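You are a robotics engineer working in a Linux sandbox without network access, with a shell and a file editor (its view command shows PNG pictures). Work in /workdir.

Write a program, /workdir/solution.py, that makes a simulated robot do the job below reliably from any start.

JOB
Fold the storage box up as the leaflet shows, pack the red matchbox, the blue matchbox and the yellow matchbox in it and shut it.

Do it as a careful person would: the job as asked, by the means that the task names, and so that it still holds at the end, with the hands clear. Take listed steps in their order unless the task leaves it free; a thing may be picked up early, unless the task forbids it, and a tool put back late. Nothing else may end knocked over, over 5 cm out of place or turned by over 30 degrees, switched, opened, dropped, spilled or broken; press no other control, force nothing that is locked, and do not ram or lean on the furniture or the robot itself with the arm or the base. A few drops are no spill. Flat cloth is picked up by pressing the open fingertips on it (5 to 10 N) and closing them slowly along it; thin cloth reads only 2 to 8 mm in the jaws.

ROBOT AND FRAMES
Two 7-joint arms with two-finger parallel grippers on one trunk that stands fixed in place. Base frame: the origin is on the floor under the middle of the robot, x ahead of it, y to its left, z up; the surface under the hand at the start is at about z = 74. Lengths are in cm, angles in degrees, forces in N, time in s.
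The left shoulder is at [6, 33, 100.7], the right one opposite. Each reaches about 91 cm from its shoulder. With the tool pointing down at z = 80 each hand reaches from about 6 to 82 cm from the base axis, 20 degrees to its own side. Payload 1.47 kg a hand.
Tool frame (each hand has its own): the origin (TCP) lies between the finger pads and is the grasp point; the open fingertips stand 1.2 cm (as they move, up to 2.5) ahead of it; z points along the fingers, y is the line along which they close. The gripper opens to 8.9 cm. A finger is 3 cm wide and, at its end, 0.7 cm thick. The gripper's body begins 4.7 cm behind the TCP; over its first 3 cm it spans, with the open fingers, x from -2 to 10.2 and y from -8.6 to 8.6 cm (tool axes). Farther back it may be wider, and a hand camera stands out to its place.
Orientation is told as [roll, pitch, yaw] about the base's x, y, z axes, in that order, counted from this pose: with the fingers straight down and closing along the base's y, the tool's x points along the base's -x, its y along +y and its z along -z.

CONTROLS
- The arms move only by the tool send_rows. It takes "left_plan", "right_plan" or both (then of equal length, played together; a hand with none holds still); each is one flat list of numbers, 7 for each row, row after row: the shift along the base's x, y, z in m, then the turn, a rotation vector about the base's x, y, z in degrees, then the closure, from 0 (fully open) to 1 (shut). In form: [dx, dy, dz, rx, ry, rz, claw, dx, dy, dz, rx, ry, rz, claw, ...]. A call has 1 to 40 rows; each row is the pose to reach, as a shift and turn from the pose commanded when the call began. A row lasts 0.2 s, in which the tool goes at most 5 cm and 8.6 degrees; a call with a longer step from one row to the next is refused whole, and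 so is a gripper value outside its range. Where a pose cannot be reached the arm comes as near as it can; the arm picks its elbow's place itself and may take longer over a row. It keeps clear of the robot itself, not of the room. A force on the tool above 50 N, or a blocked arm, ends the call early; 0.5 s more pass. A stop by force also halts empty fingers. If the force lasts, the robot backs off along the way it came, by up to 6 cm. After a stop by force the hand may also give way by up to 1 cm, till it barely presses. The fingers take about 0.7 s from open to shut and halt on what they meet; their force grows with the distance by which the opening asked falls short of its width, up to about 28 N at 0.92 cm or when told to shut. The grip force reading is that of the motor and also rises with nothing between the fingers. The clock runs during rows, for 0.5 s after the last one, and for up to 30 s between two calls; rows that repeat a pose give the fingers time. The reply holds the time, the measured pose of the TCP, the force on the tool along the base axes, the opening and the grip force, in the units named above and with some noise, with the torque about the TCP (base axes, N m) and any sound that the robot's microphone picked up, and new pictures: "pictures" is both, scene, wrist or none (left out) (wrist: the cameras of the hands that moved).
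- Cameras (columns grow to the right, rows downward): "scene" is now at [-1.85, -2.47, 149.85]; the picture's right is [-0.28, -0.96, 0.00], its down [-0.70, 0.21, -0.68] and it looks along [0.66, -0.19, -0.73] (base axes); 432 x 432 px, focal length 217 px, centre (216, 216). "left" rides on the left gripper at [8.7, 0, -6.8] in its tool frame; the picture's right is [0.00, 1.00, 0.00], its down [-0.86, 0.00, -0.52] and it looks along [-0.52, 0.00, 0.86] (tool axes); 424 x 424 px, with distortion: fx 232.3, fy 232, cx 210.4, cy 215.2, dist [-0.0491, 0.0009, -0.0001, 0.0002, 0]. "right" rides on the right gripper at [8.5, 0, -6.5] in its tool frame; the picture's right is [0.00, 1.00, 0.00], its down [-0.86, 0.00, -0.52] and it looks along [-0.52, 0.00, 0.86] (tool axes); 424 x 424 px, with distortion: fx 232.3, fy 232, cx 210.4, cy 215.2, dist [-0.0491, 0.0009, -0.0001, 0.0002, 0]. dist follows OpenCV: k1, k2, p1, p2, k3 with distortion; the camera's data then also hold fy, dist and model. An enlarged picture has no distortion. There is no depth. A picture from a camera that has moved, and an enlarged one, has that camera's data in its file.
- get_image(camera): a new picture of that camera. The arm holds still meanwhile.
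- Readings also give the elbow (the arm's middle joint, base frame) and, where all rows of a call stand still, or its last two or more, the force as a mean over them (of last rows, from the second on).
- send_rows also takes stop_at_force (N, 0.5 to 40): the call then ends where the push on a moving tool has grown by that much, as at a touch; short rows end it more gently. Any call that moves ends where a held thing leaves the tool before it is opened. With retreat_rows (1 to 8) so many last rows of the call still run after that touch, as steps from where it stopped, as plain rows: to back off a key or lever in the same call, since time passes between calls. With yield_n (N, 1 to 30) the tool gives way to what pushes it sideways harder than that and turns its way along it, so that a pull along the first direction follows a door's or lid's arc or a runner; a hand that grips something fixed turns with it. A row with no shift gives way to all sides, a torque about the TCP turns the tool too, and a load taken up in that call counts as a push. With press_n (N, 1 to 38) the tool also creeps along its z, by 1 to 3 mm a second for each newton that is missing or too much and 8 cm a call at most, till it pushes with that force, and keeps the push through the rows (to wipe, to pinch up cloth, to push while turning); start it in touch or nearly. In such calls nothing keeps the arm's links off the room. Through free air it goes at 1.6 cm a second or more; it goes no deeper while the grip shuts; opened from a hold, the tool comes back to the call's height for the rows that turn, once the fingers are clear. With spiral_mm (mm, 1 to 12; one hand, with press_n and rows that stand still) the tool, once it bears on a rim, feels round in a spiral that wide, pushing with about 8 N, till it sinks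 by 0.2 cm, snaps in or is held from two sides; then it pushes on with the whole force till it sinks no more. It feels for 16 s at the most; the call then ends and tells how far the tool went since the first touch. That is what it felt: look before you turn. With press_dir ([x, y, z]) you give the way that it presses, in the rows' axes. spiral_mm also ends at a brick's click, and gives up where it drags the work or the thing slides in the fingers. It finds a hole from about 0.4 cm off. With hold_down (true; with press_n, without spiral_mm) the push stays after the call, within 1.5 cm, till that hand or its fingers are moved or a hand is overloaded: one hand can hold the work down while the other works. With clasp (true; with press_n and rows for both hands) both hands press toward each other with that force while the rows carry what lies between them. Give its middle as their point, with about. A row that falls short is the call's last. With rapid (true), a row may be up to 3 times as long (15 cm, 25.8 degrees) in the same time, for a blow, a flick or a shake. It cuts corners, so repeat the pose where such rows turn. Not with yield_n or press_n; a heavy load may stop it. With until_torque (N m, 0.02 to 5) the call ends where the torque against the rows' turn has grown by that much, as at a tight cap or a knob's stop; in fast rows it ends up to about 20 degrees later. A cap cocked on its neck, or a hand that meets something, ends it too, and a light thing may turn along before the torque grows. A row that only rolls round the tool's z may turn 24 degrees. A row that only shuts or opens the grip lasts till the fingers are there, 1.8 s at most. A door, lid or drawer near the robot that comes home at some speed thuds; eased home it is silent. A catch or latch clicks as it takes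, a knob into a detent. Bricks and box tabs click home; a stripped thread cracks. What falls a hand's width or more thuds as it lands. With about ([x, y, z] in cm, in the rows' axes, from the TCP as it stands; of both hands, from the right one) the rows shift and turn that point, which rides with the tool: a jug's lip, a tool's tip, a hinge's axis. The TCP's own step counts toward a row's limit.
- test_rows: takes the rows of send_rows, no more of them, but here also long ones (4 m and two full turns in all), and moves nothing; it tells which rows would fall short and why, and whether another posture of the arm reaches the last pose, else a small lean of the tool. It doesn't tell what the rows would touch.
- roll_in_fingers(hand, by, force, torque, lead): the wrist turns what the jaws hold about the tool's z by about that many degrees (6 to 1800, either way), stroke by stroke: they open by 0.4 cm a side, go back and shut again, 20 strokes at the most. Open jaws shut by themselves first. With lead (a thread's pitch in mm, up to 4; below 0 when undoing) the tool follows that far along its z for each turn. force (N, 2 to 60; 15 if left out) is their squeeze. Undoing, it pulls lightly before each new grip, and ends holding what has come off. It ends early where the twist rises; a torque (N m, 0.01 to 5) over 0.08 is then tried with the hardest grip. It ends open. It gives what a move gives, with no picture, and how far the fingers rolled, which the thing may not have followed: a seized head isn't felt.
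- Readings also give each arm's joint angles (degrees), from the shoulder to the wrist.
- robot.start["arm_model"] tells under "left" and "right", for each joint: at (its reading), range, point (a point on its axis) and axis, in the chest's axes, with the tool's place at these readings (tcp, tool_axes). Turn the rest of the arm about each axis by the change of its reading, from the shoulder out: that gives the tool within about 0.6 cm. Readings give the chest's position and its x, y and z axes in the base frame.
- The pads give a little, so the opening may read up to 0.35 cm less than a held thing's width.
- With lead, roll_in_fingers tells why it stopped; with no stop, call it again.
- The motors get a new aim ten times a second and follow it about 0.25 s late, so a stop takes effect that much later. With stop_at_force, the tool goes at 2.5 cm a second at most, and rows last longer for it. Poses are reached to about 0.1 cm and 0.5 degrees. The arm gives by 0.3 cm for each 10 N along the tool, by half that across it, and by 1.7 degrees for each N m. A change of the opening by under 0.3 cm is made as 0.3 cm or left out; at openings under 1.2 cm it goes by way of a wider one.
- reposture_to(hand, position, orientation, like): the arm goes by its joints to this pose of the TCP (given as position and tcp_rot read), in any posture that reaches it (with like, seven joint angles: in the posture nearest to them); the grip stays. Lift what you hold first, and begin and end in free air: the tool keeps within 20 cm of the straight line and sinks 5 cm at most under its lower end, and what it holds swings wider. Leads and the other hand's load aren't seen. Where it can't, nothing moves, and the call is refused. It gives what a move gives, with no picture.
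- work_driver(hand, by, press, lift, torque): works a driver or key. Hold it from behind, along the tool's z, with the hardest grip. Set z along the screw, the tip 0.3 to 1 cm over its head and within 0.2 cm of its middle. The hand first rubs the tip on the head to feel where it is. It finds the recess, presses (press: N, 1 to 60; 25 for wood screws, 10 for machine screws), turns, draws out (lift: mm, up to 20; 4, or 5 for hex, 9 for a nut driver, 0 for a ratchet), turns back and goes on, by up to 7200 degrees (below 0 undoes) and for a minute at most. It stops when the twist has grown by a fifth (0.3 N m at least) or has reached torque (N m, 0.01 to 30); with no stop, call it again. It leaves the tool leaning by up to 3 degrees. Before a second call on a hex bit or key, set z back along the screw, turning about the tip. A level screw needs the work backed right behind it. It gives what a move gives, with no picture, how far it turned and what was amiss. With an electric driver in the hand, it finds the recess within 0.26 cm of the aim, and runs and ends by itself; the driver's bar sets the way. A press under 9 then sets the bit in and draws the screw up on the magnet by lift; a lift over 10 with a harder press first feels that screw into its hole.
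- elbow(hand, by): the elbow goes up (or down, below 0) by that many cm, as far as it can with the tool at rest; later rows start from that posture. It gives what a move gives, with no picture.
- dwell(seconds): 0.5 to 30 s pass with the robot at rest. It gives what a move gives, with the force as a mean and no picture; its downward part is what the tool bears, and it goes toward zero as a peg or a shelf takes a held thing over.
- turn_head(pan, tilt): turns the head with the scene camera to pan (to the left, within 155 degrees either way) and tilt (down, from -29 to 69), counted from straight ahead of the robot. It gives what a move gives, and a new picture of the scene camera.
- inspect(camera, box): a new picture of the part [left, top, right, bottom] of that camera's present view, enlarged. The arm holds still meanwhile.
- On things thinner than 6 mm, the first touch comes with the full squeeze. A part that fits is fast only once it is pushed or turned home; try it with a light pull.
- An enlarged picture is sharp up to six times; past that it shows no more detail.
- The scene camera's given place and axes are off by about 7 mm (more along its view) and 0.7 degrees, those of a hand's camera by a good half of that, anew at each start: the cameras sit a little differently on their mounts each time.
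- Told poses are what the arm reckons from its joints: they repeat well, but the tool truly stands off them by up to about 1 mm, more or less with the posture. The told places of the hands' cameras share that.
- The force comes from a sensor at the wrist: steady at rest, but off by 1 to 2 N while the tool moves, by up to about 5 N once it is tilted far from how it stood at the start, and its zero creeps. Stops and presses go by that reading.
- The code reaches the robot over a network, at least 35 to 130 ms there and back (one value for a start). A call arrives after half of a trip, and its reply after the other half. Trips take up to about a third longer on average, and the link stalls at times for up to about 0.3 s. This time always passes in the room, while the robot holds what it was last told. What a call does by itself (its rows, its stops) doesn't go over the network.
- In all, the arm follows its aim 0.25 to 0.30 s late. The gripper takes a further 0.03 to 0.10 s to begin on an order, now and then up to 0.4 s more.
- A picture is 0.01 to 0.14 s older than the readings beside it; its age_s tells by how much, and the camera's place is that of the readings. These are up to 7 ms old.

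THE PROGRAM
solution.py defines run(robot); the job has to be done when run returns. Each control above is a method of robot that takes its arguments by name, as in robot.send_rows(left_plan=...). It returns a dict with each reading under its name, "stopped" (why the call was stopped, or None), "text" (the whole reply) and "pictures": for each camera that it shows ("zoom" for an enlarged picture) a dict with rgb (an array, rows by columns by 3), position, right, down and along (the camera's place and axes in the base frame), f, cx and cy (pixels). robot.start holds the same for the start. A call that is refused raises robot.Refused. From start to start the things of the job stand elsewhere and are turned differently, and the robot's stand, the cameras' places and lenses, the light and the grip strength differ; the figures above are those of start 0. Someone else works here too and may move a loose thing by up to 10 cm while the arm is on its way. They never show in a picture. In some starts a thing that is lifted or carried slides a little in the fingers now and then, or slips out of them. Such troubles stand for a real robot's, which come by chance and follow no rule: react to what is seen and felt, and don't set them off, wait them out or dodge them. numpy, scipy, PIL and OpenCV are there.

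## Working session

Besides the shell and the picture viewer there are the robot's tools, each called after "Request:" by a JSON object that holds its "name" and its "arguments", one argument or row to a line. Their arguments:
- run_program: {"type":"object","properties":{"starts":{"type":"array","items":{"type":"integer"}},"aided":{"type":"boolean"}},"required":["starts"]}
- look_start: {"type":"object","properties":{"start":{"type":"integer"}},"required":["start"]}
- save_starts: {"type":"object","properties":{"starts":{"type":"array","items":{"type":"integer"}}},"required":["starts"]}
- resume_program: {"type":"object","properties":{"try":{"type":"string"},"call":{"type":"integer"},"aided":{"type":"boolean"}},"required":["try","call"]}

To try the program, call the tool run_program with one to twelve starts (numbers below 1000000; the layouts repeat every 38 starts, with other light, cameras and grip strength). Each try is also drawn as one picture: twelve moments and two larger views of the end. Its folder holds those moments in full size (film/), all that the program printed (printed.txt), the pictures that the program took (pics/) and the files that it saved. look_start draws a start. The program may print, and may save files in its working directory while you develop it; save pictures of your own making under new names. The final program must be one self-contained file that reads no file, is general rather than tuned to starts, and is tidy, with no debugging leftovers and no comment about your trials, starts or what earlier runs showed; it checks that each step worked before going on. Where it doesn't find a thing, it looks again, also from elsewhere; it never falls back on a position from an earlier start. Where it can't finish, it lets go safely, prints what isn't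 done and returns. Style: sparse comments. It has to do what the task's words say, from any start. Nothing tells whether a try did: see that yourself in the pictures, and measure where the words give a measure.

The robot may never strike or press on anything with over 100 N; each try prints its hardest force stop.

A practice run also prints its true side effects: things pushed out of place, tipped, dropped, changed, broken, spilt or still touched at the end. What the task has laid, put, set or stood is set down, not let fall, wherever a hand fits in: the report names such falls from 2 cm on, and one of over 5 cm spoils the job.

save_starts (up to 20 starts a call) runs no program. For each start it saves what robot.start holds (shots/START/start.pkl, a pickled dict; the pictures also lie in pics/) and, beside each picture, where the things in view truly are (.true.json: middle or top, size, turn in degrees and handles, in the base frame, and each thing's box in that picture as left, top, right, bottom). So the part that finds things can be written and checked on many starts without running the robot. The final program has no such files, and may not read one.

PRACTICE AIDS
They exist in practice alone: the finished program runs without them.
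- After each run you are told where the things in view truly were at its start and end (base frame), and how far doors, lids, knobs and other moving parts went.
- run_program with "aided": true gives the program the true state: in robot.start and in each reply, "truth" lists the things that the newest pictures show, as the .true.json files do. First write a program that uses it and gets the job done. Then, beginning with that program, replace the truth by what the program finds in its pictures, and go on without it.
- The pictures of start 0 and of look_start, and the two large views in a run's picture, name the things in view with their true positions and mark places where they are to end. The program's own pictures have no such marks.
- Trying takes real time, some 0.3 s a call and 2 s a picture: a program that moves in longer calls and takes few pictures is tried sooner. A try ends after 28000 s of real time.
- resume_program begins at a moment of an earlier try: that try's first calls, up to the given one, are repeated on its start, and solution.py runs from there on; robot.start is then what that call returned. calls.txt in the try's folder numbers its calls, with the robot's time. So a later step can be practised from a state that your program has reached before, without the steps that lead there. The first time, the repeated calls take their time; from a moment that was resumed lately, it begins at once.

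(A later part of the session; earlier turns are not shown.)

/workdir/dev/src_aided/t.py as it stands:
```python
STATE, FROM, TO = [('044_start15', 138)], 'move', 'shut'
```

View /workdir/tmp/a.png

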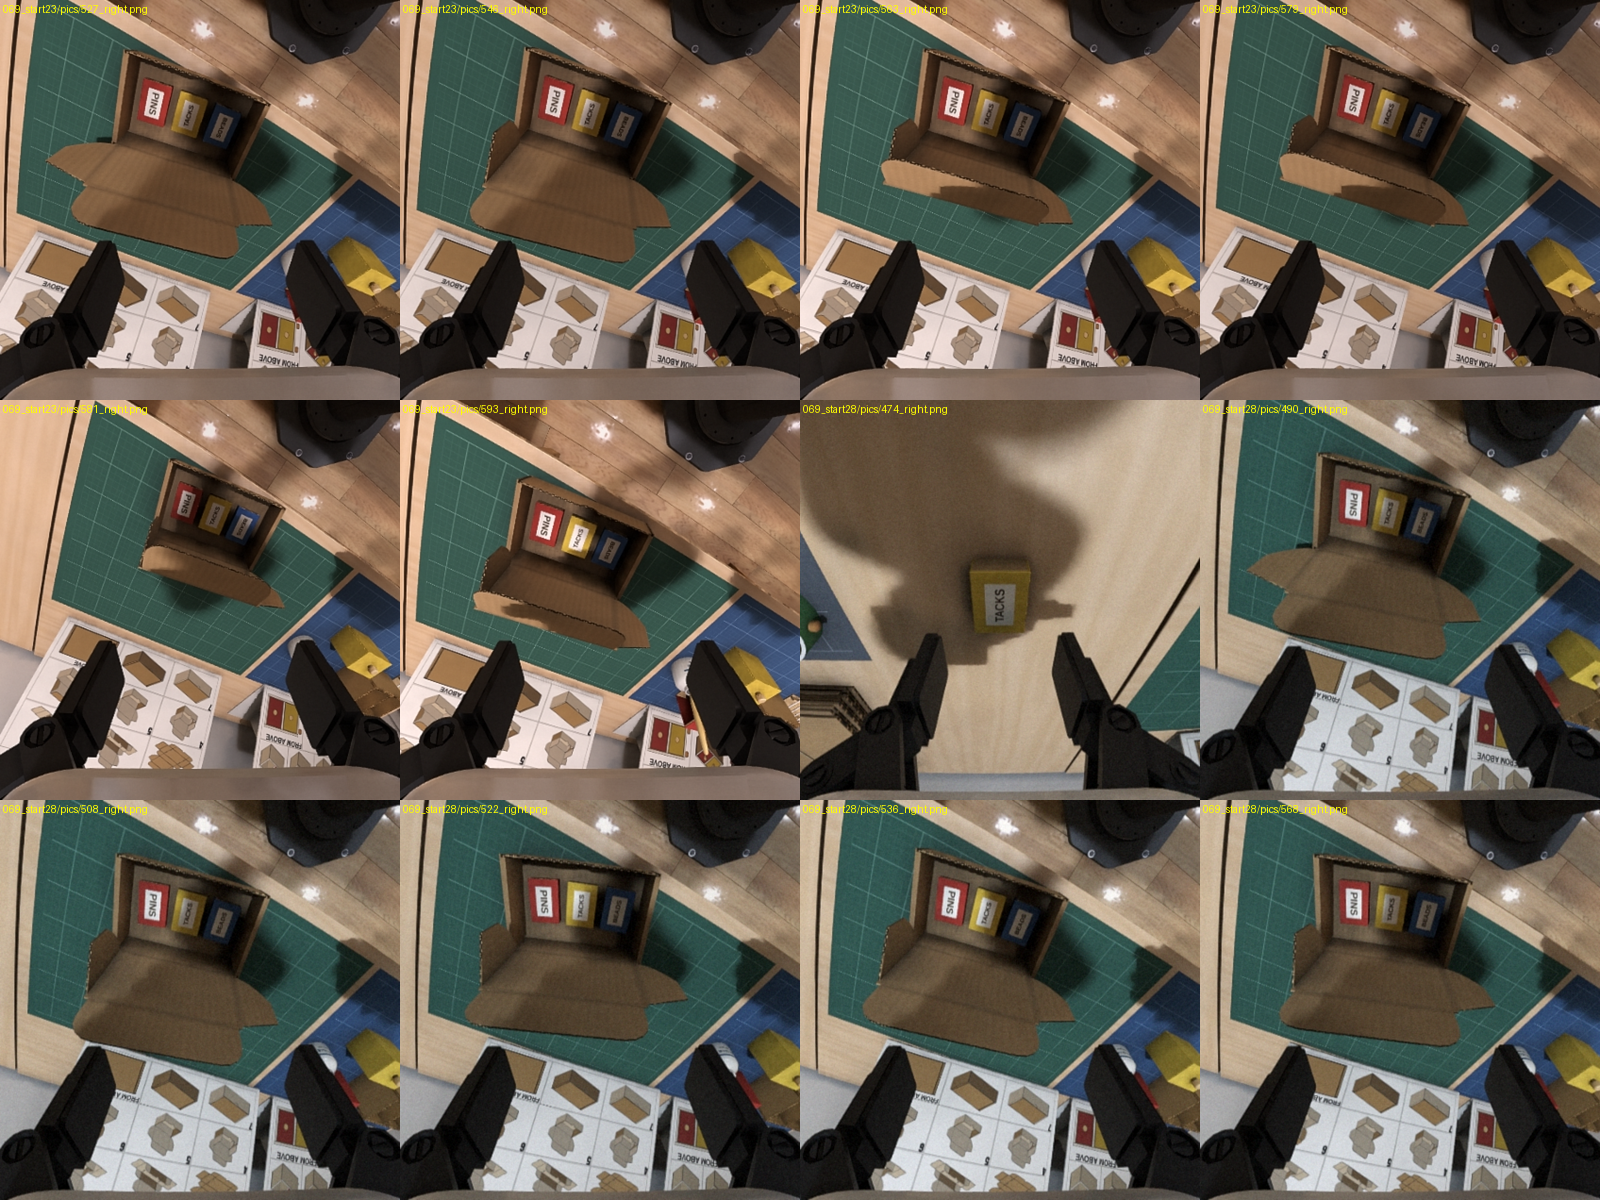

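```bash
cd /workdir; sed -n '95,175p' runs/069_start25/calls.txt | tr '\n' ';'; echo; sed -n '505,530p' runs/069_start23/calls.txt | tr '\n' ';'; echo; cat dev/kin.py; cat dev/jr.py; cat src/t3.py; ls runs/069_start25/film
```

```text
95 159.2 s reposture_to;96 160.4 s send_rows;97 162.5 s send_rows;98 164.1 s send_rows;99 165.5 s send_rows;100 166.7 s send_rows;101 171.9 s send_rows;102 172.7 s send_rows;103 173.5 s send_rows;104 174.3 s send_rows;105 175.1 s send_rows;106 175.9 s send_rows;107 176.7 s send_rows;108 182.7 s send_rows;109 187.7 s send_rows;110 188.9 s send_rows;111 193.1 s send_rows;112 194.6 s send_rows;113 195.8 s send_rows;114 200.1 s reposture_to;115 201.2 s send_rows;116 203.0 s send_rows;117 204.2 s send_rows;118 207.8 s reposture_to;119 209.0 s send_rows;120 212.6 s send_rows;121 212.7 s get_image;122 215.1 s send_rows;123 217.5 s send_rows;124 217.6 s get_image;125 220.7 s send_rows;126 223.5 s send_rows;127 224.4 s send_rows;128 225.6 s send_rows;129 229.0 s reposture_to;130 230.2 s send_rows;131 232.2 s send_rows;132 233.8 s send_rows;133 235.2 s send_rows;134 236.4 s send_rows;135 238.9 s send_rows;136 239.7 s send_rows;137 240.5 s send_rows;138 241.3 s send_rows;139 242.1 s send_rows;140 242.8 s send_rows;141 248.8 s send_rows;142 253.0 s send_rows;143 254.3 s send_rows;144 258.5 s send_rows;145 260.0 s send_rows;146 261.8 s send_rows;147 264.2 s send_rows;148 264.2 s get_image;149 267.4 s send_rows;150 270.6 s send_rows;151 270.6 s get_image;152 273.7 s send_rows;153 275.9 s send_rows;154 276.6 s send_rows;155 277.4 s send_rows;156 280.2 s send_rows;157 281.8 s send_rows;158 283.2 s send_rows;159 284.4 s send_rows;160 286.3 s send_rows;161 287.1 s send_rows;162 287.9 s send_rows;163 288.6 s send_rows;164 289.4 s send_rows;165 290.2 s send_rows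;166 291.0 s send_rows;167 292.4 s send_rows;168 297.4 s send_rows;169 298.6 s send_rows;170 302.8 s send_rows;171 304.5 s send_rows;172 306.1 s send_rows;173 307.3 s send_rows;174 311.0 s reposture_to;175 312.4 s send_rows;
505 923.1 s send_rows;506 924.6 s send_rows;507 926.0 s send_rows;508 928.3 s send_rows;509 928.3 s get_image;510 930.4 s send_rows;511 931.2 s send_rows;512 932.3 s send_rows;513 933.1 s send_rows;514 933.9 s send_rows;515 936.0 s send_rows;516 938.5 s send_rows;517 940.6 s send_rows;518 944.2 s send_rows;519 946.0 s send_rows;520 947.5 s send_rows;521 948.8 s send_rows;522 950.9 s send_rows;523 952.3 s send_rows;524 954.4 s send_rows;525 954.5 s get_image;526 956.2 s send_rows;527 956.2 s get_image;528 958.6 s send_rows;529 959.4 s send_rows;530 960.3 s send_rows;
import sys; sys.path.insert(0,'dev'); sys.path.insert(0,'.')
import pickle,numpy as np
from scipy.spatial.transform import Rotation as R
np.set_printoptions(precision=1,suppress=True,linewidth=200)
M=pickle.load(open('/workdir/shots/15/start.pkl','rb'))['arm_model']
def fk(h,j):
    m=M[h]; A=np.eye(3); t=np.zeros(3); P=[];Z=[]
    for k in range(7):
        p=np.array(m['point'][k]); a=np.array(m['axis'][k]); a/=np.linalg.norm(a)
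        P.append(A@p+t); Z.append(A@a)
        B=R.from_rotvec(a*np.radians(j[k]-m['at'][k])).as_matrix(); t=t+A@(p-B@p); A=A@B
    return A@m['tcp']+t+(0,0,100.7),A@np.array(m['tool_axes']).T,np.array(P)+(0,0,100.7),np.array(Z)
def ik(h,j,p,A,bias=0,n=30):
    j=np.array(j,float)
    for _ in range(n):
        q,B,P,Z=fk(h,j); e=np.r_[(p-q)/30,R.from_matrix(A@B.T).as_rotvec()]
        J=np.r_[np.cross(Z,q-P).T/30,Z.T]; Ji=J.T@np.linalg.inv(J@J.T+1e-4*np.eye(6))
        g=np.zeros(7); g[2]=-np.radians(j[2])*bias
        d=Ji@e+(np.eye(7)-Ji@J)@g; j+=np.degrees(d)*min(1,.3/max(abs(d).max(),1e-9))
        if abs(d).max()<1e-3: break
    return j,np.linalg.norm(e)
if __name__=='__main__':
    print(M['right'])
    for n in range(20):
        d=pickle.load(open(f'shots/{n}/start.pkl','rb'))
        print(n,np.array(d['left_position']),np.array(d['left_joint angles']),np.array(d['right_position']),np.array(d['right_joint angles']))
import sys,pickle,numpy as np
np.set_printoptions(precision=0,suppress=True,linewidth=200)
hand=sys.argv[1]
for run in sys.argv[2:]:
    J=[j for j in pickle.load(open('runs/%s/joints.pkl'%run,'rb')) if j[2]==hand]
    tags=list(dict.fromkeys(j[1] for j in J)); out=[]
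    for t in tags:
        a=np.array([j[3] for j in J if j[1]==t]); m=abs(a).max(0)
        flag=[ 'J%d:%d'%(k+1,a[abs(a[:,k]).argmax(),k]) for k,lim in ((0,120),(2,110),(4,110),(6,173)) if m[k]>lim]
        if flag: out.append(t+'('+','.join(flag)+')')
    print(run,' '.join(out))
def run(robot):
    class Rec:
        start, Refused, log = robot.start, robot.Refused, []
        def __getattr__(s, name):
            def call(**kw):
                if name == 'dwell': return job.arms.last
                r = getattr(robot, name)(**kw); s.log.append(r['left_joint angles']); return r
            return call
    rec = Rec(); job = Job(rec); arms = job.arms
    for n in ('pinch', 'hold_lid', 'let_go', 'free_lid', 'guide', 'seat_tabs'): setattr(job, n, lambda *a, **k: None)
    arms.untwist(-1, vec(32, 20, 106, 0, 0, 0, 0))
    frames = [(35, -33.5, 16), (36.5, -32.5, 13), (38, -32, 17), (42, -30, 10), (44, -30.5, 8), (45, -29, 12), (43, -31, 11), (41, -30, 8)]
    k = int(robot.start['pictures']['scene']['rgb'].sum()) % 2
    for x, y, t in frames:
        job.box = Frame(x, y, t); out = []
        for name, f in (('be', job.back_ear), ('fe', job.front_ear), ('out', job.outer_wall), ('in', job.inner_wall), ('wing', job.wing)):
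            job.rest(-1, 270); rec.log.clear(); bad = ''
            try: f(-1); job.rest(-1)
            except Trouble as e: bad = ' BAD'; job.rest(-1)
            a = np.array(rec.log)
            out.append('%s J1 %.0f..%.0f J2 %.0f J3 %.0f J7 %.0f%s' % (name, a[:, 0].min(), a[:, 0].max(), a[:, 1].min(), abs(a[:, 2]).max(), abs(a[:, 6]).max(), bad))
        print(x, y, t, ' | '.join(out))
00_0s.png
01_22s.png
02_48s.png
03_79s.png
04_103s.png
05_131s.png
06_159s.png
07_204s.png
08_254s.png
09_319s.png
10_397s.png
11_482s.png
```

View /workdir/runs/069_start25/film.png

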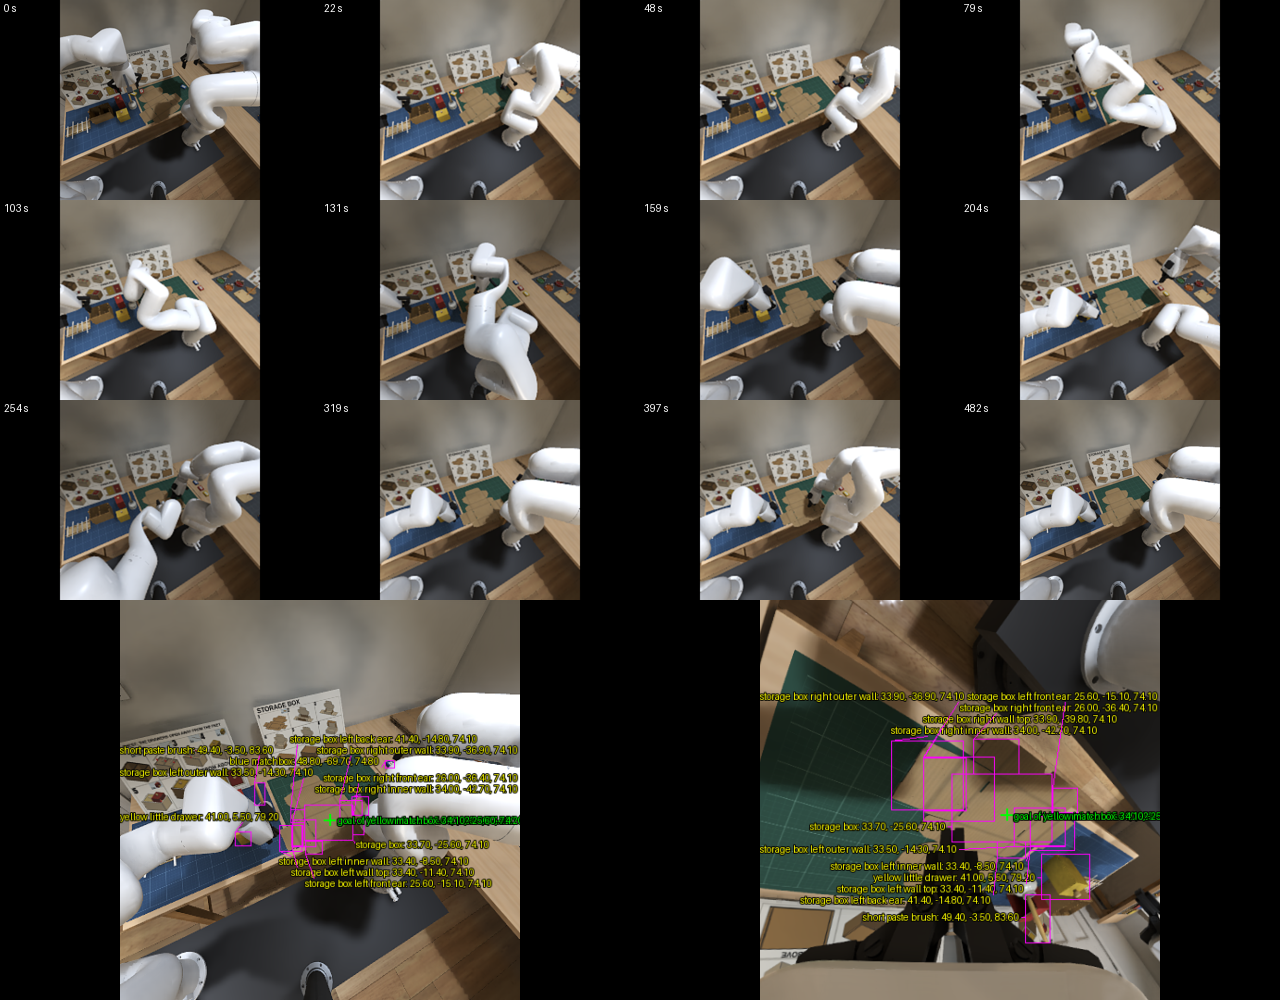

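```bash
cd /workdir; cat src/t.py; ./mk.sh src/y_aid.py src/t.py; python -c "import ast;ast.parse(open('solution.py').read())" && echo ok
```

```text
STATE, TO = None, 'shut'
ok
```

Request:
{"name": "run_program", "arguments": {
  "starts": [23,25,28],
  "aided": true
}}

```text
start 23: the program ran to its end; ended at 1090 s after 615 calls; force stops 1, the hardest at 50 N; side effects: none; picture: runs/070_start23/film.png
truly, at the start (base frame, cm): storage box middle [50.6, -22.1, 74.1], turned -78.0 degrees; red matchbox middle [66.3, -0.8, 74.8], turned -10.0 degrees; storage box inside top [50.9, -22.0, 74.2], turned -78.0 degrees; blue matchbox middle [75.8, -44.4, 74.8], turned 83.0 degrees; yellow matchbox middle [76.1, 3.8, 74.8], turned 166.0 degrees; storage box right front ear middle [45.1, -34.2, 74.1], turned to -0.0 degrees (shut 90.0, open 0.0); storage box front wall middle [42.7, -23.8, 74.1], turned to 0.0 degrees (shut 90.0, open 0.0); short paste brush middle [64.4, 6.5, 83.6], turned -90.0 degrees; storage box right outer wall middle [52.9, -33.2, 74.1], turned to -0.0 degrees (shut 90.0, open 0.0); storage box right wall top middle [53.5, -36.0, 74.1], turned to 0.0 degrees (shut 90.0, open 0.0); storage box right inner wall middle [54.1, -38.8, 74.1], turned to 0.0 degrees (shut 90.0, open 0.0); yellow little drawer middle [56.0, 15.5, 79.2], turned 0.0 degrees; storage box right back ear middle [60.5, -30.9, 74.1], turned to 0.0 degrees (shut 90.0, open 0.0); storage box left inner wall middle [47.0, -5.4, 74.1], turned to 0.0 degrees (shut 90.0, open 0.0); storage box back wall middle [58.4, -20.4, 74.1], turned to -0.0 degrees (shut 90.0, open 0.0); storage box left front ear middle [40.6, -13.3, 74.1], turned to -0.0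 degrees (shut 90.0, open 0.0)
truly, at the end (base frame, cm): storage box middle [49.1, -27.9, 74.1], turned -83.0 degrees; red matchbox middle [47.3, -33.2, 75.0], turned 5.0 degrees; storage box inside top [49.5, -27.8, 74.2], turned -83.0 degrees; blue matchbox middle [46.6, -23.7, 75.0], turned 1.0 degrees; yellow matchbox middle [46.6, -28.3, 75.0], turned -173.0 degrees; storage box left lid wing middle [53.5, -17.5, 84.9], turned to -0.1 degrees (shut 90.0, open 0.0); storage box right lid wing middle [53.7, -35.0, 85.0], turned to 92.1 degrees (shut 90.0, open 0.0); storage box right wall top middle [50.2, -36.2, 79.5], turned to 88.4 degrees (shut 90.0, open 0.0); storage box left wall top middle [48.1, -19.6, 79.5], turned to 87.8 degrees (shut 90.0, open 0.0); storage box left front ear middle [45.1, -20.0, 76.6], turned to 89.5 degrees (shut 90.0, open 0.0); storage box right front ear middle [47.2, -36.5, 76.6], turned to 89.5 degrees (shut 90.0, open 0.0); storage box right outer wall middle [50.2, -36.4, 76.8], turned to 89.5 degrees (shut 90.0, open 0.0); storage box left outer wall middle [48.0, -19.3, 76.8], turned to 89.5 degrees (shut 90.0, open 0.0); storage box right inner wall middle [50.2, -35.9, 76.9], turned to 90.8 degrees (shut 90.0, open 0.0); storage box left inner wall middle [48.1, -19.8, 76.9], turned to 91.4 degrees (shut 90.0, open 0.0); storage box right back ear middle [53.2, -35.8, 76.7], turned to 89.5 degrees (shut 90.0, open 0.0)
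truly, parts that move: storage box right front ear turns from 90 (shut) to 0 (open) degrees: -0 at the start, -8.3 to 161.9 on the way, 89.5 at the end; storage box front wall turns from 90 (shut) to 0 (open) degrees: 0 at the start, 0 to 141.8 on the way, 90.1 at the end; storage box right outer wall turns from 90 (shut) to 0 (open) degrees: -0 at the start, -0 to 90.4 on the way, 89.5 at the end; storage box right wall top turns from 90 (shut) to 0 (open) degrees: 0 at the start, 0 to 103.6 on the way, 88.4 at the end; storage box right inner wall turns from 90 (shut) to 0 (open) degrees: 0 at the start, 0 to 95 on the way, 90.8 at the end; storage box right back ear turns from 90 (shut) to 0 (open) degrees: 0 at the start, -3.6 to 159.3 on the way, 89.5 at the end; storage box left inner wall turns from 90 (shut) to 0 (open) degrees: 0 at the start, 0 to 94.7 on the way, 91.4 at the end; storage box back wall turns from 90 (shut) to 0 (open) degrees: -0 at the start, -0 to 89.9 on the way, 89.3 at the end
! 518 wingL Letting go because the front wall is not in the fingers.
! 530 wingL Letting go because the front wall is not in the fingers.
! 542 wingL Letting go because the front wall is not in the fingers.
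! 553 wingL Letting go because a move of the left hand was stopped by force.
! 560 wingL Letting go because the box could not be moved.
! 570 wingL Letting go because the front wall is not in the fingers.
! 582 wingL Letting go because the front wall is not in the fingers.
! 594 wingL Letting go because the front wall is not in the fingers.
! 614 wingL Letting go because the box could not be moved.
STOP 614 wingL
end 615 wingL t1090

start 25: the program ran to its end; ended at 477 s after 270 calls; force stops 0; side effects: none; picture: runs/070_start25/film.png
truly, at the start (base frame, cm): storage box middle [38.1, -25.8, 74.1], turned -80.0 degrees; red matchbox middle [60.5, -15.5, 75.0], turned -7.0 degrees; storage box inside top [38.5, -25.8, 74.2], turned -80.0 degrees; blue matchbox middle [49.0, -54.9, 74.8], turned 30.0 degrees; yellow matchbox middle [61.0, -7.9, 74.8], turned -136.0 degrees; short paste brush middle [49.4, -3.5, 83.6], turned -90.0 degrees; yellow little drawer middle [41.0, 5.5, 79.2], turned 0.0 degrees; glue pot middle [48.5, -3.5, 77.3], turned -90.0 degrees; storage box left inner wall middle [35.0, -9.0, 74.1], turned to -0.0 degrees (shut 90.0, open 0.0); red little drawer middle [54.5, 5.0, 79.2], turned -86.0 degrees; storage box left wall top middle [35.5, -11.9, 74.1], turned to -0.0 degrees (shut 90.0, open 0.0); storage box right inner wall middle [41.2, -42.7, 74.1], turned to -0.0 degrees (shut 90.0, open 0.0); storage box right wall top middle [40.7, -39.8, 74.1], turned to -0.0 degrees (shut 90.0, open 0.0); storage box left outer wall middle [36.1, -14.7, 74.1], turned to 0.0 degrees (shut 90.0, open 0.0); storage box left back ear middle [43.9, -13.9, 74.1], turned to 0.0 degrees (shut 90.0, open 0.0); storage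 box right outer wall middle [40.2, -37.0, 74.1], turned to -0.0 degrees (shut 90.0, open 0.0)
truly, at the end (base frame, cm): storage box middle [33.6, -25.6, 74.1], turned -89.0 degrees; red matchbox middle [40.5, -69.4, 74.8], turned -1.0 degrees; storage box inside top [34.0, -25.6, 74.2], turned -89.0 degrees; blue matchbox middle [48.6, -69.7, 74.8], turned 0.0 degrees; yellow matchbox middle [32.7, -69.7, 74.8], turned -180.0 degrees; storage box right inner wall middle [33.8, -42.7, 74.1], turned to 0.0 degrees (shut 90.0, open 0.0); storage box left inner wall middle [33.3, -8.5, 74.1], turned to 0.0 degrees (shut 90.0, open 0.0); yellow little drawer middle [41.0, 5.5, 79.2], turned 0.0 degrees; storage box right wall top middle [33.8, -39.8, 74.1], turned to 0.0 degrees (shut 90.0, open 0.0); storage box left wall top middle [33.3, -11.4, 74.1], turned to 0.0 degrees (shut 90.0, open 0.0); storage box right front ear middle [25.8, -36.4, 74.1], turned to 0.0 degrees (shut 90.0, open 0.0); storage box left front ear middle [25.5, -15.0, 74.1], turned to 0.1 degrees (shut 90.0, open 0.0); storage box right outer wall middle [33.7, -36.9, 74.1], turned to 0.0 degrees (shut 90.0, open 0.0); storage box left outer wall middle [33.4, -14.3, 74.1], turned to 0.1 degrees (shut 90.0, open 0.0); short paste brush middle [49.4, -3.5, 83.6], turned -90.0 degrees; storage box right back ear middle [41.6, -36.1, 74.1], turned to 0.7 degrees (shut 90.0, open 0.0)
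truly, parts that move: storage box left inner wall turns from 90 (shut) to 0 (open) degrees: -0 at the start, -0 to -0 on the way, 0 at the end; storage box left wall top turns from 90 (shut) to 0 (open) degrees: -0 at the start, -0 to -0 on the way, 0 at the end; storage box right inner wall turns from 90 (shut) to 0 (open) degrees: -0 at the start, -0 to -0 on the way, 0 at the end; storage box right wall top turns from 90 (shut) to 0 (open) degrees: -0 at the start, -0 to -0 on the way, 0 at the end; storage box left outer wall turns from 90 (shut) to 0 (open) degrees: 0 at the start, 0 to 0.2 on the way, 0.1 at the end; storage box left back ear turns from 90 (shut) to 0 (open) degrees: 0 at the start, 0 to 1 on the way, 0.8 at the end; storage box right outer wall turns from 90 (shut) to 0 (open) degrees: -0 at the start, -0 to 0.1 on the way, 0 at the end; storage box right back ear turns from 90 (shut) to 0 (open) degrees: -0 at the start, -0 to 0.8 on the way, 0.7 at the end
! 107 front Letting go because the left hand could not reach its pose.
! 136 front Letting go because the left hand could not reach its pose.
! 165 front Letting go because the left hand could not reach its pose.
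! 177 front Letting go because the fold does not stay.
! 199 front Letting go because the left hand could not reach its pose.
! 228 front Letting go because the left hand could not reach its pose.
! 257 front Letting go because the left hand could not reach its pose.
! 269 front Letting go because the fold does not stay.
STOP 269 front
end 270 front t477

start 28: the program ran to its end; ended at 1086 s after 572 calls; force stops 0; side effects: none; picture: runs/070_start28/film.png
truly, at the start (base frame, cm): storage box middle [47.2, -23.9, 74.1], turned -106.0 degrees; red matchbox middle [61.3, -1.0, 74.8], turned -10.0 degrees; storage box inside top [47.6, -24.0, 74.2], turned -106.0 degrees; blue matchbox middle [67.7, -46.1, 74.8], turned 112.0 degrees; yellow matchbox middle [64.6, -9.3, 74.8], turned -148.0 degrees; storage box right inner wall middle [42.6, -40.4, 74.1], turned to 0.0 degrees (shut 90.0, open 0.0); storage box right wall top middle [43.3, -37.6, 74.1], turned to 0.0 degrees (shut 90.0, open 0.0); storage box right outer wall middle [44.1, -34.8, 74.1], turned to -0.0 degrees (shut 90.0, open 0.0); short paste brush middle [59.4, 6.5, 83.6], turned -90.0 degrees; storage box right front ear middle [36.7, -32.0, 74.1], turned to -0.0 degrees (shut 90.0, open 0.0); storage box right back ear middle [51.9, -36.3, 74.1], turned to 0.0 degrees (shut 90.0, open 0.0); storage box right lid wing middle [60.1, -37.6, 74.1], turned to 0.0 degrees (shut 90.0, open 0.0); yellow little drawer middle [51.0, 15.5, 79.2], turned 0.0 degrees; storage box front wall middle [39.5, -21.7, 74.1], turned to 0.0 degrees (shut 90.0, open 0.0); glue pot middle [58.5, 6.5, 77.3], turned -90.0 degrees; storage box back wall middle [54.9, -26.0, 74.1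], turned to -0.0 degrees (shut 90.0, open 0.0)
truly, at the end (base frame, cm): storage box middle [43.6, -30.1, 74.1], turned -75.0 degrees; red matchbox middle [44.9, -34.6, 75.0], turned 17.0 degrees; storage box inside top [44.0, -29.9, 74.2], turned -75.0 degrees; blue matchbox middle [41.5, -25.1, 75.0], turned -161.0 degrees; yellow matchbox middle [43.5, -29.7, 75.0], turned -164.0 degrees; storage box left lid wing middle [45.8, -19.3, 84.9], turned to 1.3 degrees (shut 90.0, open 0.0); storage box right lid wing middle [48.6, -36.7, 84.8], turned to 89.4 degrees (shut 90.0, open 0.0); storage box left wall top middle [41.4, -22.0, 79.5], turned to 88.1 degrees (shut 90.0, open 0.0); storage box right wall top middle [45.8, -38.1, 79.5], turned to 88.7 degrees (shut 90.0, open 0.0); storage box right front ear middle [42.9, -38.9, 76.6], turned to 89.5 degrees (shut 90.0, open 0.0); storage box left outer wall middle [41.3, -21.8, 76.8], turned to 89.5 degrees (shut 90.0, open 0.0); storage box right outer wall middle [45.9, -38.3, 76.8], turned to 89.5 degrees (shut 90.0, open 0.0); storage box left front ear middle [38.5, -22.8, 76.6], turned to 89.5 degrees (shut 90.0, open 0.0); storage box left inner wall middle [41.4, -22.3, 76.9], turned to 91.1 degrees (shut 90.0, open 0.0); storage box right inner wall middle [45.8, -37.9, 76.9], turned to 90.5 degrees (shut 90.0, open 0.0); storage box left back ear middle [44.2, -21.2, 76.6], turned to 89.5 degrees (shut 90.0, open 0.0)
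truly, parts that move: storage box right inner wall turns from 90 (shut) to 0 (open) degrees: 0 at the start, -0.1 to 104.1 on the way, 90.5 at the end; storage box right wall top turns from 90 (shut) to 0 (open) degrees: 0 at the start, -0.1 to 103.7 on the way, 88.7 at the end; storage box right outer wall turns from 90 (shut) to 0 (open) degrees: -0 at the start, -0 to 90.4 on the way, 89.5 at the end; storage box right front ear turns from 90 (shut) to 0 (open) degrees: -0 at the start, -12.6 to 165.6 on the way, 89.5 at the end; storage box right back ear turns from 90 (shut) to 0 (open) degrees: 0 at the start, -3.8 to 160.6 on the way, 89.5 at the end; storage box right lid wing turns from 90 (shut) to 0 (open) degrees: 0 at the start, -8.8 to 151.6 on the way, 89.4 at the end; storage box front wall turns from 90 (shut) to 0 (open) degrees: 0 at the start, 0 to 143.9 on the way, 90 at the end; storage box back wall turns from 90 (shut) to 0 (open) degrees: -0 at the start, -0 to 90.9 on the way, 90.6 at the end
! 455 tuck Letting go because the lid is not in the fingers.
! 481 tuck Letting go because the lid is not in the fingers.
! 494 tuck Letting go because the lid is not in the fingers.
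! 501 tuck Letting go because the fold does not stay.
! 525 tuck Letting go because the lid is not in the fingers.
! 538 tuck Letting go because the lid is not in the fingers.
! 564 tuck Letting go because the lid is not in the fingers.
! 571 tuck Letting go because the fold does not stay.
STOP 571 tuck
end 572 tuck t1086
```

```bash
cd /workdir; echo == 25; awk '$1>=92 && $1<=109 || /^!!/ && $2>=92 && $2<=109' runs/070_start25/trace.txt | cut -c1-260; echo == 28; grep -n '^# .* tuck' runs/070_start28/trace.txt; sed -n '/^# .* wingR/,$p' runs/070_start28/trace.txt | grep -v '^ ' | head -62 | cut -c1-200; echo == 23; sed -n '/^# .* tuck/,$p' runs/070_start23/trace.txt | grep -v '^ ' | head -60 | cut -c1-220
```

```text
== 25
92 front t154 r tip[22.  -5.1 17. ] F[-0.4  0.3 -0.2] w0.00  
93 front t156 l tip[-22.  -5.  17.] F[ 0.3 -0.4  0.3] w0.00  
94 front t157 l tip[-22.  -5.  29.] F[-0.2 -0.2  0.1] w0.00  
95 front t163 reposture left [26.3, -26.1, 21.4, 130.8, 26.1, 61.3, 126.3] 
96 front t164 l tip[-22.   -5.   16.9] F[ 0.  -0.3 -0.3] w0.00  
97 front t166 r tip[5.3 1.5 3.6] F[-0.6  0.2 -0.1] w0.00  
98 front t168 r tip[5.4 1.4 1.4] F[-0.3  0.3  0. ] w0.00  
99 front t170 r tip[5.5 1.5 0.8] F[-0.3  0.2  0.8] w0.00  stopped in row 4 (right hand): touch
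100 front t171 r tip[5.5 1.5 0.7] F[-2.2 -4.4 17.1] w0.00  
101 front t174 l tip[-6.  -9.  14.8] F[ 0.2 -0.2  0. ] w8.87   arm can: row 5 (row 5: the arm would meet the other arm; short by 0.6 cm and 1.0 degrees)
!! 101 front l left hand out of reach, approached as far as the arm can: row 5 (row 5: the arm would meet the other arm; short by 0.6 cm and 1.0 degrees)
102 front t175 l tip[-6.  -8.9 14.5] F[ 0.3 -0.1  0.2] w8.87   arm can: row 1 (row 1: the arm would meet the other arm; short by 1.4 cm and 0.0 degrees)
!! 102 front l left hand out of reach, approached as far as the arm can: row 1 (row 1: the arm would meet the other arm; short by 1.4 cm and 0.0 degrees)
103 front t176 l tip[-6.1 -8.9 14.6] F[ 0.1 -0.2  0.3] w8.87   arm can: row 1 (row 1: the arm would meet the other arm; short by 3.1 cm and 0.0 degrees)
!! 103 front l left hand out of reach, approached as far as the arm can: row 1 (row 1: the arm would meet the other arm; short by 3.1 cm and 0.0 degrees)
104 front t176 l tip[-6.1 -8.9 14.6] F[ 0.3 -0.3  0.1] w8.87   arm can: row 1 (row 1: the arm would meet the other arm; short by 4.8 cm and 1.0 degrees)
!! 104 front l left hand out of reach, approached as far as the arm can: row 1 (row 1: the arm would meet the other arm; short by 4.8 cm and 1.0 degrees)
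105 front t177 l tip[-6.1 -8.9 14.6] F[ 0.2 -0.2  0.2] w8.87   arm can: row 1 (row 1: the arm would meet the other arm; short by 3.2 cm and 0.0 degrees)
!! 105 front l left hand out of reach, approached as far as the arm can: row 1 (row 1: the arm would meet the other arm; short by 3.2 cm and 0.0 degrees)
106 front t178 l tip[-6.1 -8.9 14.6] F[ 0.3 -0.2  0.1] w8.87   arm can: row 1 (row 1: the arm would meet the other arm; short by 3.2 cm and 0.0 degrees)
!! 106 front l left hand out of reach, approached as far as the arm can: row 1 (row 1: the arm would meet the other arm; short by 3.2 cm and 0.0 degrees)
107 front t179 l tip[-6.1 -8.9 14.6] F[ 0.2 -0.2  0.2] w8.87   arm can: row 1 (row 1: the arm would meet the other arm; short by 3.2 cm and 0.0 degrees)
!! 107 front l left hand out of reach, approached as far as the arm can: row 1 (row 1: the arm would meet the other arm; short by 3.2 cm and 0.0 degrees)
108 front t180 r tip[5.5 1.6 0.6] F[-1.  -0.7 10.2] w1.57  
109 front t185 r tip[8.8 2.7 8.5] F[-0.4  0.2 -0.3] w1.48  
== 28
454:# 449 tuck t870
# 431 wingR t832
432 wingR t834 r tip[22.  -5.1 16.9] F[-0.1  0.1  1. ] w0.00  
433 wingR t835 r tip[22.  -5.1 17. ] F[-0.2  0.2  1.5] w0.00  
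434 wingR t836 l tip[-21.9  -5.   17. ] F[-0.7  0.1  0.8] w0.00  
435 wingR t836 l tip[-21.9  -5.   17. ] F[-0.7  0.2  0.9] w0.00  
436 wingR t839 l tip[-3.7 -5.7  2.1] F[-0.8 -0.3  1.2] w3.04  
437 wingR t841 l tip[-3.7 -5.5  2.1] F[-1.  -0.3  2.2] w0.20  
438 wingR t844 r tip[22.5 -1.5  7.1] F[-0.1 -0.5  2.4] w0.00  
439 wingR t846 r tip[11.3  8.5  8.9] F[-0.3 -0.5  2.7] w0.00  
440 wingR t848 r tip[5.5 2.9 8.9] F[ 1.2 -1.1  3.2] w0.00 RLW=151 L=-4 yaw=12 b[43.3, -24.6, 75.1]/-168/0 
442 wingR t859 r tip[15.8  3.1 11.8] F[-0.4 -0.2  2.5] w0.00 RLW=90 L=-1 yaw=11 
443 wingR t860 l tip[-3.7 -5.6  2. ] F[-0.7  0.3  1. ] w2.99  
444 wingR t862 l tip[-3.8 -5.7 10.1] F[-0.5 -0.2  1.2] w2.99  
445 wingR t864 l tip[-22.   -5.   16.9] F[-0.3  0.5  0.7] w0.00  
446 wingR t865 r tip[22. -5. 17.] F[ 0.3 -0.3  1.2] w0.00  
447 wingR t868 r tip[-2.5  1.2 25.6] F[-0.6  0.5  0.7] w8.89  
@ 448 wingR box [ 44.6 -29.5] 11 err [-0.   0.1] 0 FW=92/? BW=69/89 LBE=90/90 RBE=90/90 LFE=90/90 RFE=90/90 ROW=90/90 LOW=90/90 LWT=90/88 LIW=90/91 RWT=90/89 RIW=90/90 RLW=86/90
449 wingR t870 r tip[22.  -5.  17.1] F[-0.3  0.3  1.2] w0.00  
# 449 tuck t870
450 tuck t871 r tip[22. -5. 17.] F[ 0.1 -0.   1.3] w0.00  
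451 tuck t872 r tip[22. -5. 17.] F[0.1 0.1 1.1] w0.00  
452 tuck t873 l tip[-22.   -5.   16.8] F[-0.6  0.1  0.6] w0.00  
453 tuck t874 l tip[-21.9  -5.   17.1] F[-0.8  0.4  0.5] w0.00  
454 tuck t876 l tip[-7.9  9.5 12.7] F[-0.9  0.9  5.2] w6.31 L=-9 LLW=-2 x=44.8 y=-30.5 tilt=2 b[43.5, -25.5, 75.3]/-169/2 r[45.5, -35.3, 75.5]/12/2 y[44.7, -30.4, 75.4]/-169/2 
455 tuck t884 l tip[-7.9  5.4 12.9] F[-1.4  0.3  7.6] w2.68 L=-0 LLW=1 x=45.0 yaw=12 tilt=1 b[43.5, -25.6, 75.1]/-167/1 r[45.8, -35.4, 75.2]/13/1 y[44.9, -30.5, 75.1]/-168/1 
!! Traceback (most recent call last):
<run_path>.Trouble: the lid is not in the fingers

456 tuck t892 l tip[-8.   5.4 12.7] F[-0.8  0.1  5.7] w4.51 BW=90 L=4 LLW=3 
457 tuck t896 l tip[-12.2   5.3  20.4] F[-0.7  0.5  0.9] w4.25 L=1 LLW=1 x=44.0 y=-31.0 yaw=19 tilt=0 b[42.0, -26.2, 75.0]/-160/0 r[45.4, -35.7, 75.0]/20/0 y[43.8, -30.9, 75.0]/-161/0 
458 tuck t898 l tip[-22.   -5.   16.9] F[-0.9  0.3  1.3] w0.00  
459 tuck t898 r tip[22.  -5.  17.1] F[-0.1  0.   1.5] w0.00  
460 tuck t901 r tip[-2.3  1.2 25.5] F[-0.4  0.6  0.4] w8.89  
@ 461 tuck box [ 44.7 -30.6] 14 err [0.7 0.4] -5 FW=91/? BW=62/91 LBE=90/90 RBE=90/90 LFE=90/90 RFE=90/90 ROW=90/90 LOW=90/90 LWT=90/88 LIW=90/91 RWT=90/89 RIW=90/90 RLW=86/90 TF=16/0
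462 tuck t904 r tip[21.8 -4.8 17. ] F[-0.1 -0.2  1.6] w0.00  
463 tuck t906 r tip[20.8 -6.6 17. ] F[-0.2 -0.3  1.1] w0.00  
464 tuck t906 l tip[-22.   -5.   16.9] F[-0.7  0.5  0.5] w0.00  
465 tuck t907 l tip[-22.  -5.  17.] F[-0.9  0.3  0.5] w0.00  
466 tuck t910 l tip[-3.8 -5.8  1.9] F[-0.7  1.1  1.2] w5.04  
467 tuck t912 l tip[-3.8 -5.4  1.9] F[-0.8  0.3  1.1] w0.20 x=45.0 y=-31.2 yaw=14 b[43.4, -26.2, 75.0]/-166/0 r[45.9, -36.0, 75.0]/14/0 y[44.9, -31.0, 75.0]/-167/0 
468 tuck t913 l tip[-5.1 -5.2  1.9] F[-0.5  0.9  1.1] w0.20 x=44.6 y=-30.3 yaw=10 b[43.3, -25.2, 75.0]/-169/0 r[45.2, -35.1, 75.0]/10/0 y[44.5, -30.1, 75.0]/-171/0 
469 tuck t915 l tip[-3.8 -5.6  1.9] F[-0.9  0.5  1. ] w2.97  
470 tuck t916 l tip[-3.8 -5.6 10. ] F[-1.1  0.7  1. ] w2.97  
471 tuck t918 l tip[-22.   -5.   16.9] F[-0.5  0.6  0.6] w0.00  
472 tuck t919 r tip[22. -5. 17.] F[-0.1  0.   1. ] w0.00  
473 tuck t921 r tip[-2.4  1.1 25.6] F[-0.5  0.8  0.2] w8.89  
@ 474 tuck box [ 44.6 -30.2] 10 err [-0.   0.1] -0 FW=92/? BW=67/91 LBE=90/90 RBE=90/90 LFE=90/90 RFE=90/90 ROW=90/90 LOW=90/90 LWT=90/88 LIW=90/91 RWT=90/89 RIW=90/90 RLW=86/90 TF=16/0
475 tuck t924 r tip[22. -5. 17.] F[-0.2  0.4  1.2] w0.00  
476 tuck t925 r tip[22. -5. 17.] F[-0.2  0.4  1.1] w0.00  
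477 tuck t926 r tip[22.1 -5.  17. ] F[-0.4  0.4  1.1] w0.00  
478 tuck t927 l tip[-22.   -5.   16.9] F[-0.6  0.9  0.6] w0.00  
479 tuck t928 l tip[-22.  -5.  17.] F[-0.7  0.9  0.5] w0.00  
480 tuck t930 l tip[-8.   9.7 12.3] F[-1.3  0.5  0.7] w5.96  
481 tuck t934 l tip[-8.   5.3 12.4] F[-0.6  0.4  0.7] w0.00 x=43.6 yaw=15 b[41.9, -25.4, 75.0]/-164/0 r[44.7, -35.1, 75.0]/16/0 y[43.5, -30.2, 75.0]/-165/0 
!! Traceback (most recent call last):
<run_path>.Trouble: the lid is not in the fingers

482 tuck t935 l tip[-7.9  5.4 12.4] F[-1.   0.7  0.9] w1.47  
483 tuck t940 l tip[-12.1   5.4  20.4] F[-0.8  0.6  0.2] w1.47 yaw=16 
484 tuck t941 l tip[-22.  -5.  17.] F[-1.4  0.8  0.6] w0.00  
485 tuck t942 r tip[22. -5. 17.] F[-0.1  0.1  1. ] w0.00  
486 tuck t945 r tip[-2.3  1.1 25.5] F[-0.7  0.9  0.1] w8.89  
== 23
# 495 tuck t884
496 tuck t884 r tip[22.  -5.  16.9] F[ 1.7 -0.9 -0.1] w0.00  
497 tuck t886 r tip[22.  -5.  16.9] F[ 1.6 -1.  -0.3] w0.00  
498 tuck t887 l tip[-22.  -5.  17.] F[-0.1 -0.7 -0.2] w0.00  
499 tuck t888 l tip[-22.  -5.  17.] F[-0.2 -0.5 -0.2] w0.00  
500 tuck t890 l tip[-8.   7.1 12.4] F[-0.3 -0.7  0.1] w6.04  
501 tuck t893 l tip[-8.1  5.3 12.5] F[ 0.2 -0.6  0.7] w0.20 L=1 yaw=10 
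502 tuck t895 r tip[ 3.   8.4 19.7] F[ 1.9 -0.6  0. ] w0.00  
503 tuck t898 r tip[ 3.   0.5 14.6] F[ 2.5 -1.5  1.4] w0.00 LLW=1 TF=119 x=48.1 yaw=8 b[47.0, -23.2, 75.0]/8/0 r[48.7, -32.8, 75.0]/10/0 y[47.9, -28.0, 75.0]/-171/0 
504 tuck t900 r tip[12.9  4.4 20.8] F[ 1.8 -0.7 -0.2] w0.00 LLW=-0 TF=62 yaw=10 r[49.0, -32.9, 75.0]/12/0 
505 tuck t902 l tip[-8.   5.3 12.4] F[-0.  -0.7  0.1] w5.01  
506 tuck t903 l tip[-12.2   5.3  20.5] F[ 0.1 -0.6 -0.1] w5.01  
507 tuck t904 l tip[-22.1  -5.   17.1] F[ 0.2 -0.5  0.1] w0.00  
508 tuck t906 r tip[22. -5. 17.] F[ 1.3 -0.6  0. ] w0.00  
509 tuck t908 r tip[-2.8  1.1 25.4] F[ 1.5 -1.3  0.5] w8.84  
511 tuck t910 r tip[ 1.2  1.  30.9] F[ 1.5 -0.9  0.1] w8.84  
@ 512 tuck box [ 44.5 -28.9] 11 err [-3.7 -0.8] 1 FW=90/90 BW=76/90 LBE=90/90 RBE=90/? LFE=90/90 RFE=90/90 ROW=90/90 LOW=90/90 LWT=90/88 LIW=90/92 RWT=90/88 RIW=90/91 RLW=96/92 TF=78/62
513 tuck t912 r tip[22.  -5.  16.9] F[ 1.4 -1.1 -0.1] w0.00  
# 513 wingL t912
514 wingL t913 r tip[21.5 -1.5 17. ] F[ 1.6 -1.   0.5] w0.00  
515 wingL t914 l tip[-22.1  -5.   17. ] F[-0.2 -0.3 -0.1] w0.00  
516 wingL t915 l tip[-22.  -5.  17.] F[-0.3 -0.5 -0.1] w0.00  
517 wingL t918 l tip[-3.8 -5.8  2.1] F[ 0.  -0.3 -0.1] w4.97  
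518 wingL t919 l tip[-3.9 -5.4  2.1] F[ 0.  -0.5 -0.2] w0.00  
!! Traceback (most recent call last):
<run_path>.Trouble: the front wall is not in the fingers

519 wingL t921 l tip[-3.9 -5.3  2.1] F[-0.  -0.7 -0.3] w1.48  
520 wingL t925 l tip[-3.9 -5.3 11.1] F[-0.1 -0.5 -0.2] w1.48  
521 wingL t927 l tip[-21.9  -5.1  16.9] F[-0.  -0.7 -0.3] w0.00  
522 wingL t928 r tip[22. -5. 17.] F[ 1.7 -1.2 -0.2] w0.00  
523 wingL t930 r tip[-2.5  1.1 25.5] F[ 1.7 -1.3  0. ] w8.88  
@ 524 wingL box [ 44.5 -28.6] 10 err [-3.7 -0.5] 0 FW=89/90 BW=76/? LBE=90/90 RBE=90/90 LFE=90/90 RFE=90/90 ROW=90/90 LOW=90/90 LWT=90/88 LIW=90/92 RWT=90/88 RIW=90/91 RLW=96/92 TF=77/62
525 wingL t932 r tip[22. -5. 17.] F[ 1.2 -0.6  0.3] w0.00  
526 wingL t933 r tip[21.8 -1.2 16.9] F[ 1.6 -0.6  0. ] w0.00  
527 wingL t934 l tip[-21.9  -4.9  16.9] F[ 0.1 -0.8 -0.4] w0.00  
528 wingL t934 l tip[-21.9  -5.   17. ] F[ 0.  -0.9 -0.4] w0.00  
529 wingL t937 l tip[-3.7 -5.8  2. ] F[-0.  -0.8 -0.5] w4.97  
530 wingL t939 l tip[-3.7 -5.3  2. ] F[ 0.  -0.4 -0.3] w0.00  
!! Traceback (most recent call last):
<run_path>.Trouble: the front wall is not in the fingers

531 wingL t940 l tip[-3.7 -5.3  2. ] F[-0.1 -0.5 -0.1] w1.48  
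532 wingL t944 l tip[-3.8 -5.4 11. ] F[-0.  -0.6 -0.1] w1.48  
533 wingL t946 l tip[-22.   -5.1  17. ] F[-0.  -0.7 -0.1] w0.00  
534 wingL t947 r tip[22.  -5.  17.1] F[ 1.7 -0.8  0.1] w0.00  
535 wingL t949 r tip[-2.7  1.  25.5] F[ 1.6 -1.3  0.4] w8.88  
@ 536 wingL box [ 44.7 -28.5] 10 err [-3.5 -0.4] 0 FW=87/90 BW=77/? LBE=90/90 RBE=90/90 LFE=90/90 RFE=90/90 ROW=90/90 LOW=90/90 LWT=90/88 LIW=90/92 RWT=90/88 RIW=90/91 RLW=96/92 TF=76/62
537 wingL t952 r tip[22.  -5.  17.1] F[ 1.6 -0.8  0.1] w0.00  
538 wingL t954 r tip[22.  -1.6 17.1] F[ 1.4 -0.8  0.2] w0.00  
539 wingL t954 l tip[-22.   -5.1  17. ] F[ 0.  -0.5 -0.4] w0.00  
540 wingL t955 l tip[-22.   -5.1  17. ] F[ 0.1 -0.6 -0.5] w0.00  
541 wingL t958 l tip[-3.8 -5.7  2.1] F[-0.2 -0.5 -0.3] w5.01  
542 wingL t960 l tip[-3.8 -5.3  2. ] F[-0.1 -0.4 -0.2] w0.00  
!! Traceback (most recent call last):
<run_path>.Trouble: the front wall is not in the fingers

543 wingL t962 l tip[-3.8 -5.3  2.1] F[-0.2 -0.5 -0.2] w1.48  
544 wingL t966 l tip[-3.8 -5.4 11. ] F[ 0.1 -0.5 -0.2] w1.48  
545 wingL t969 l tip[-22.   -5.1  17.1] F[ 0.1 -0.4 -0.2] w0.00  
```

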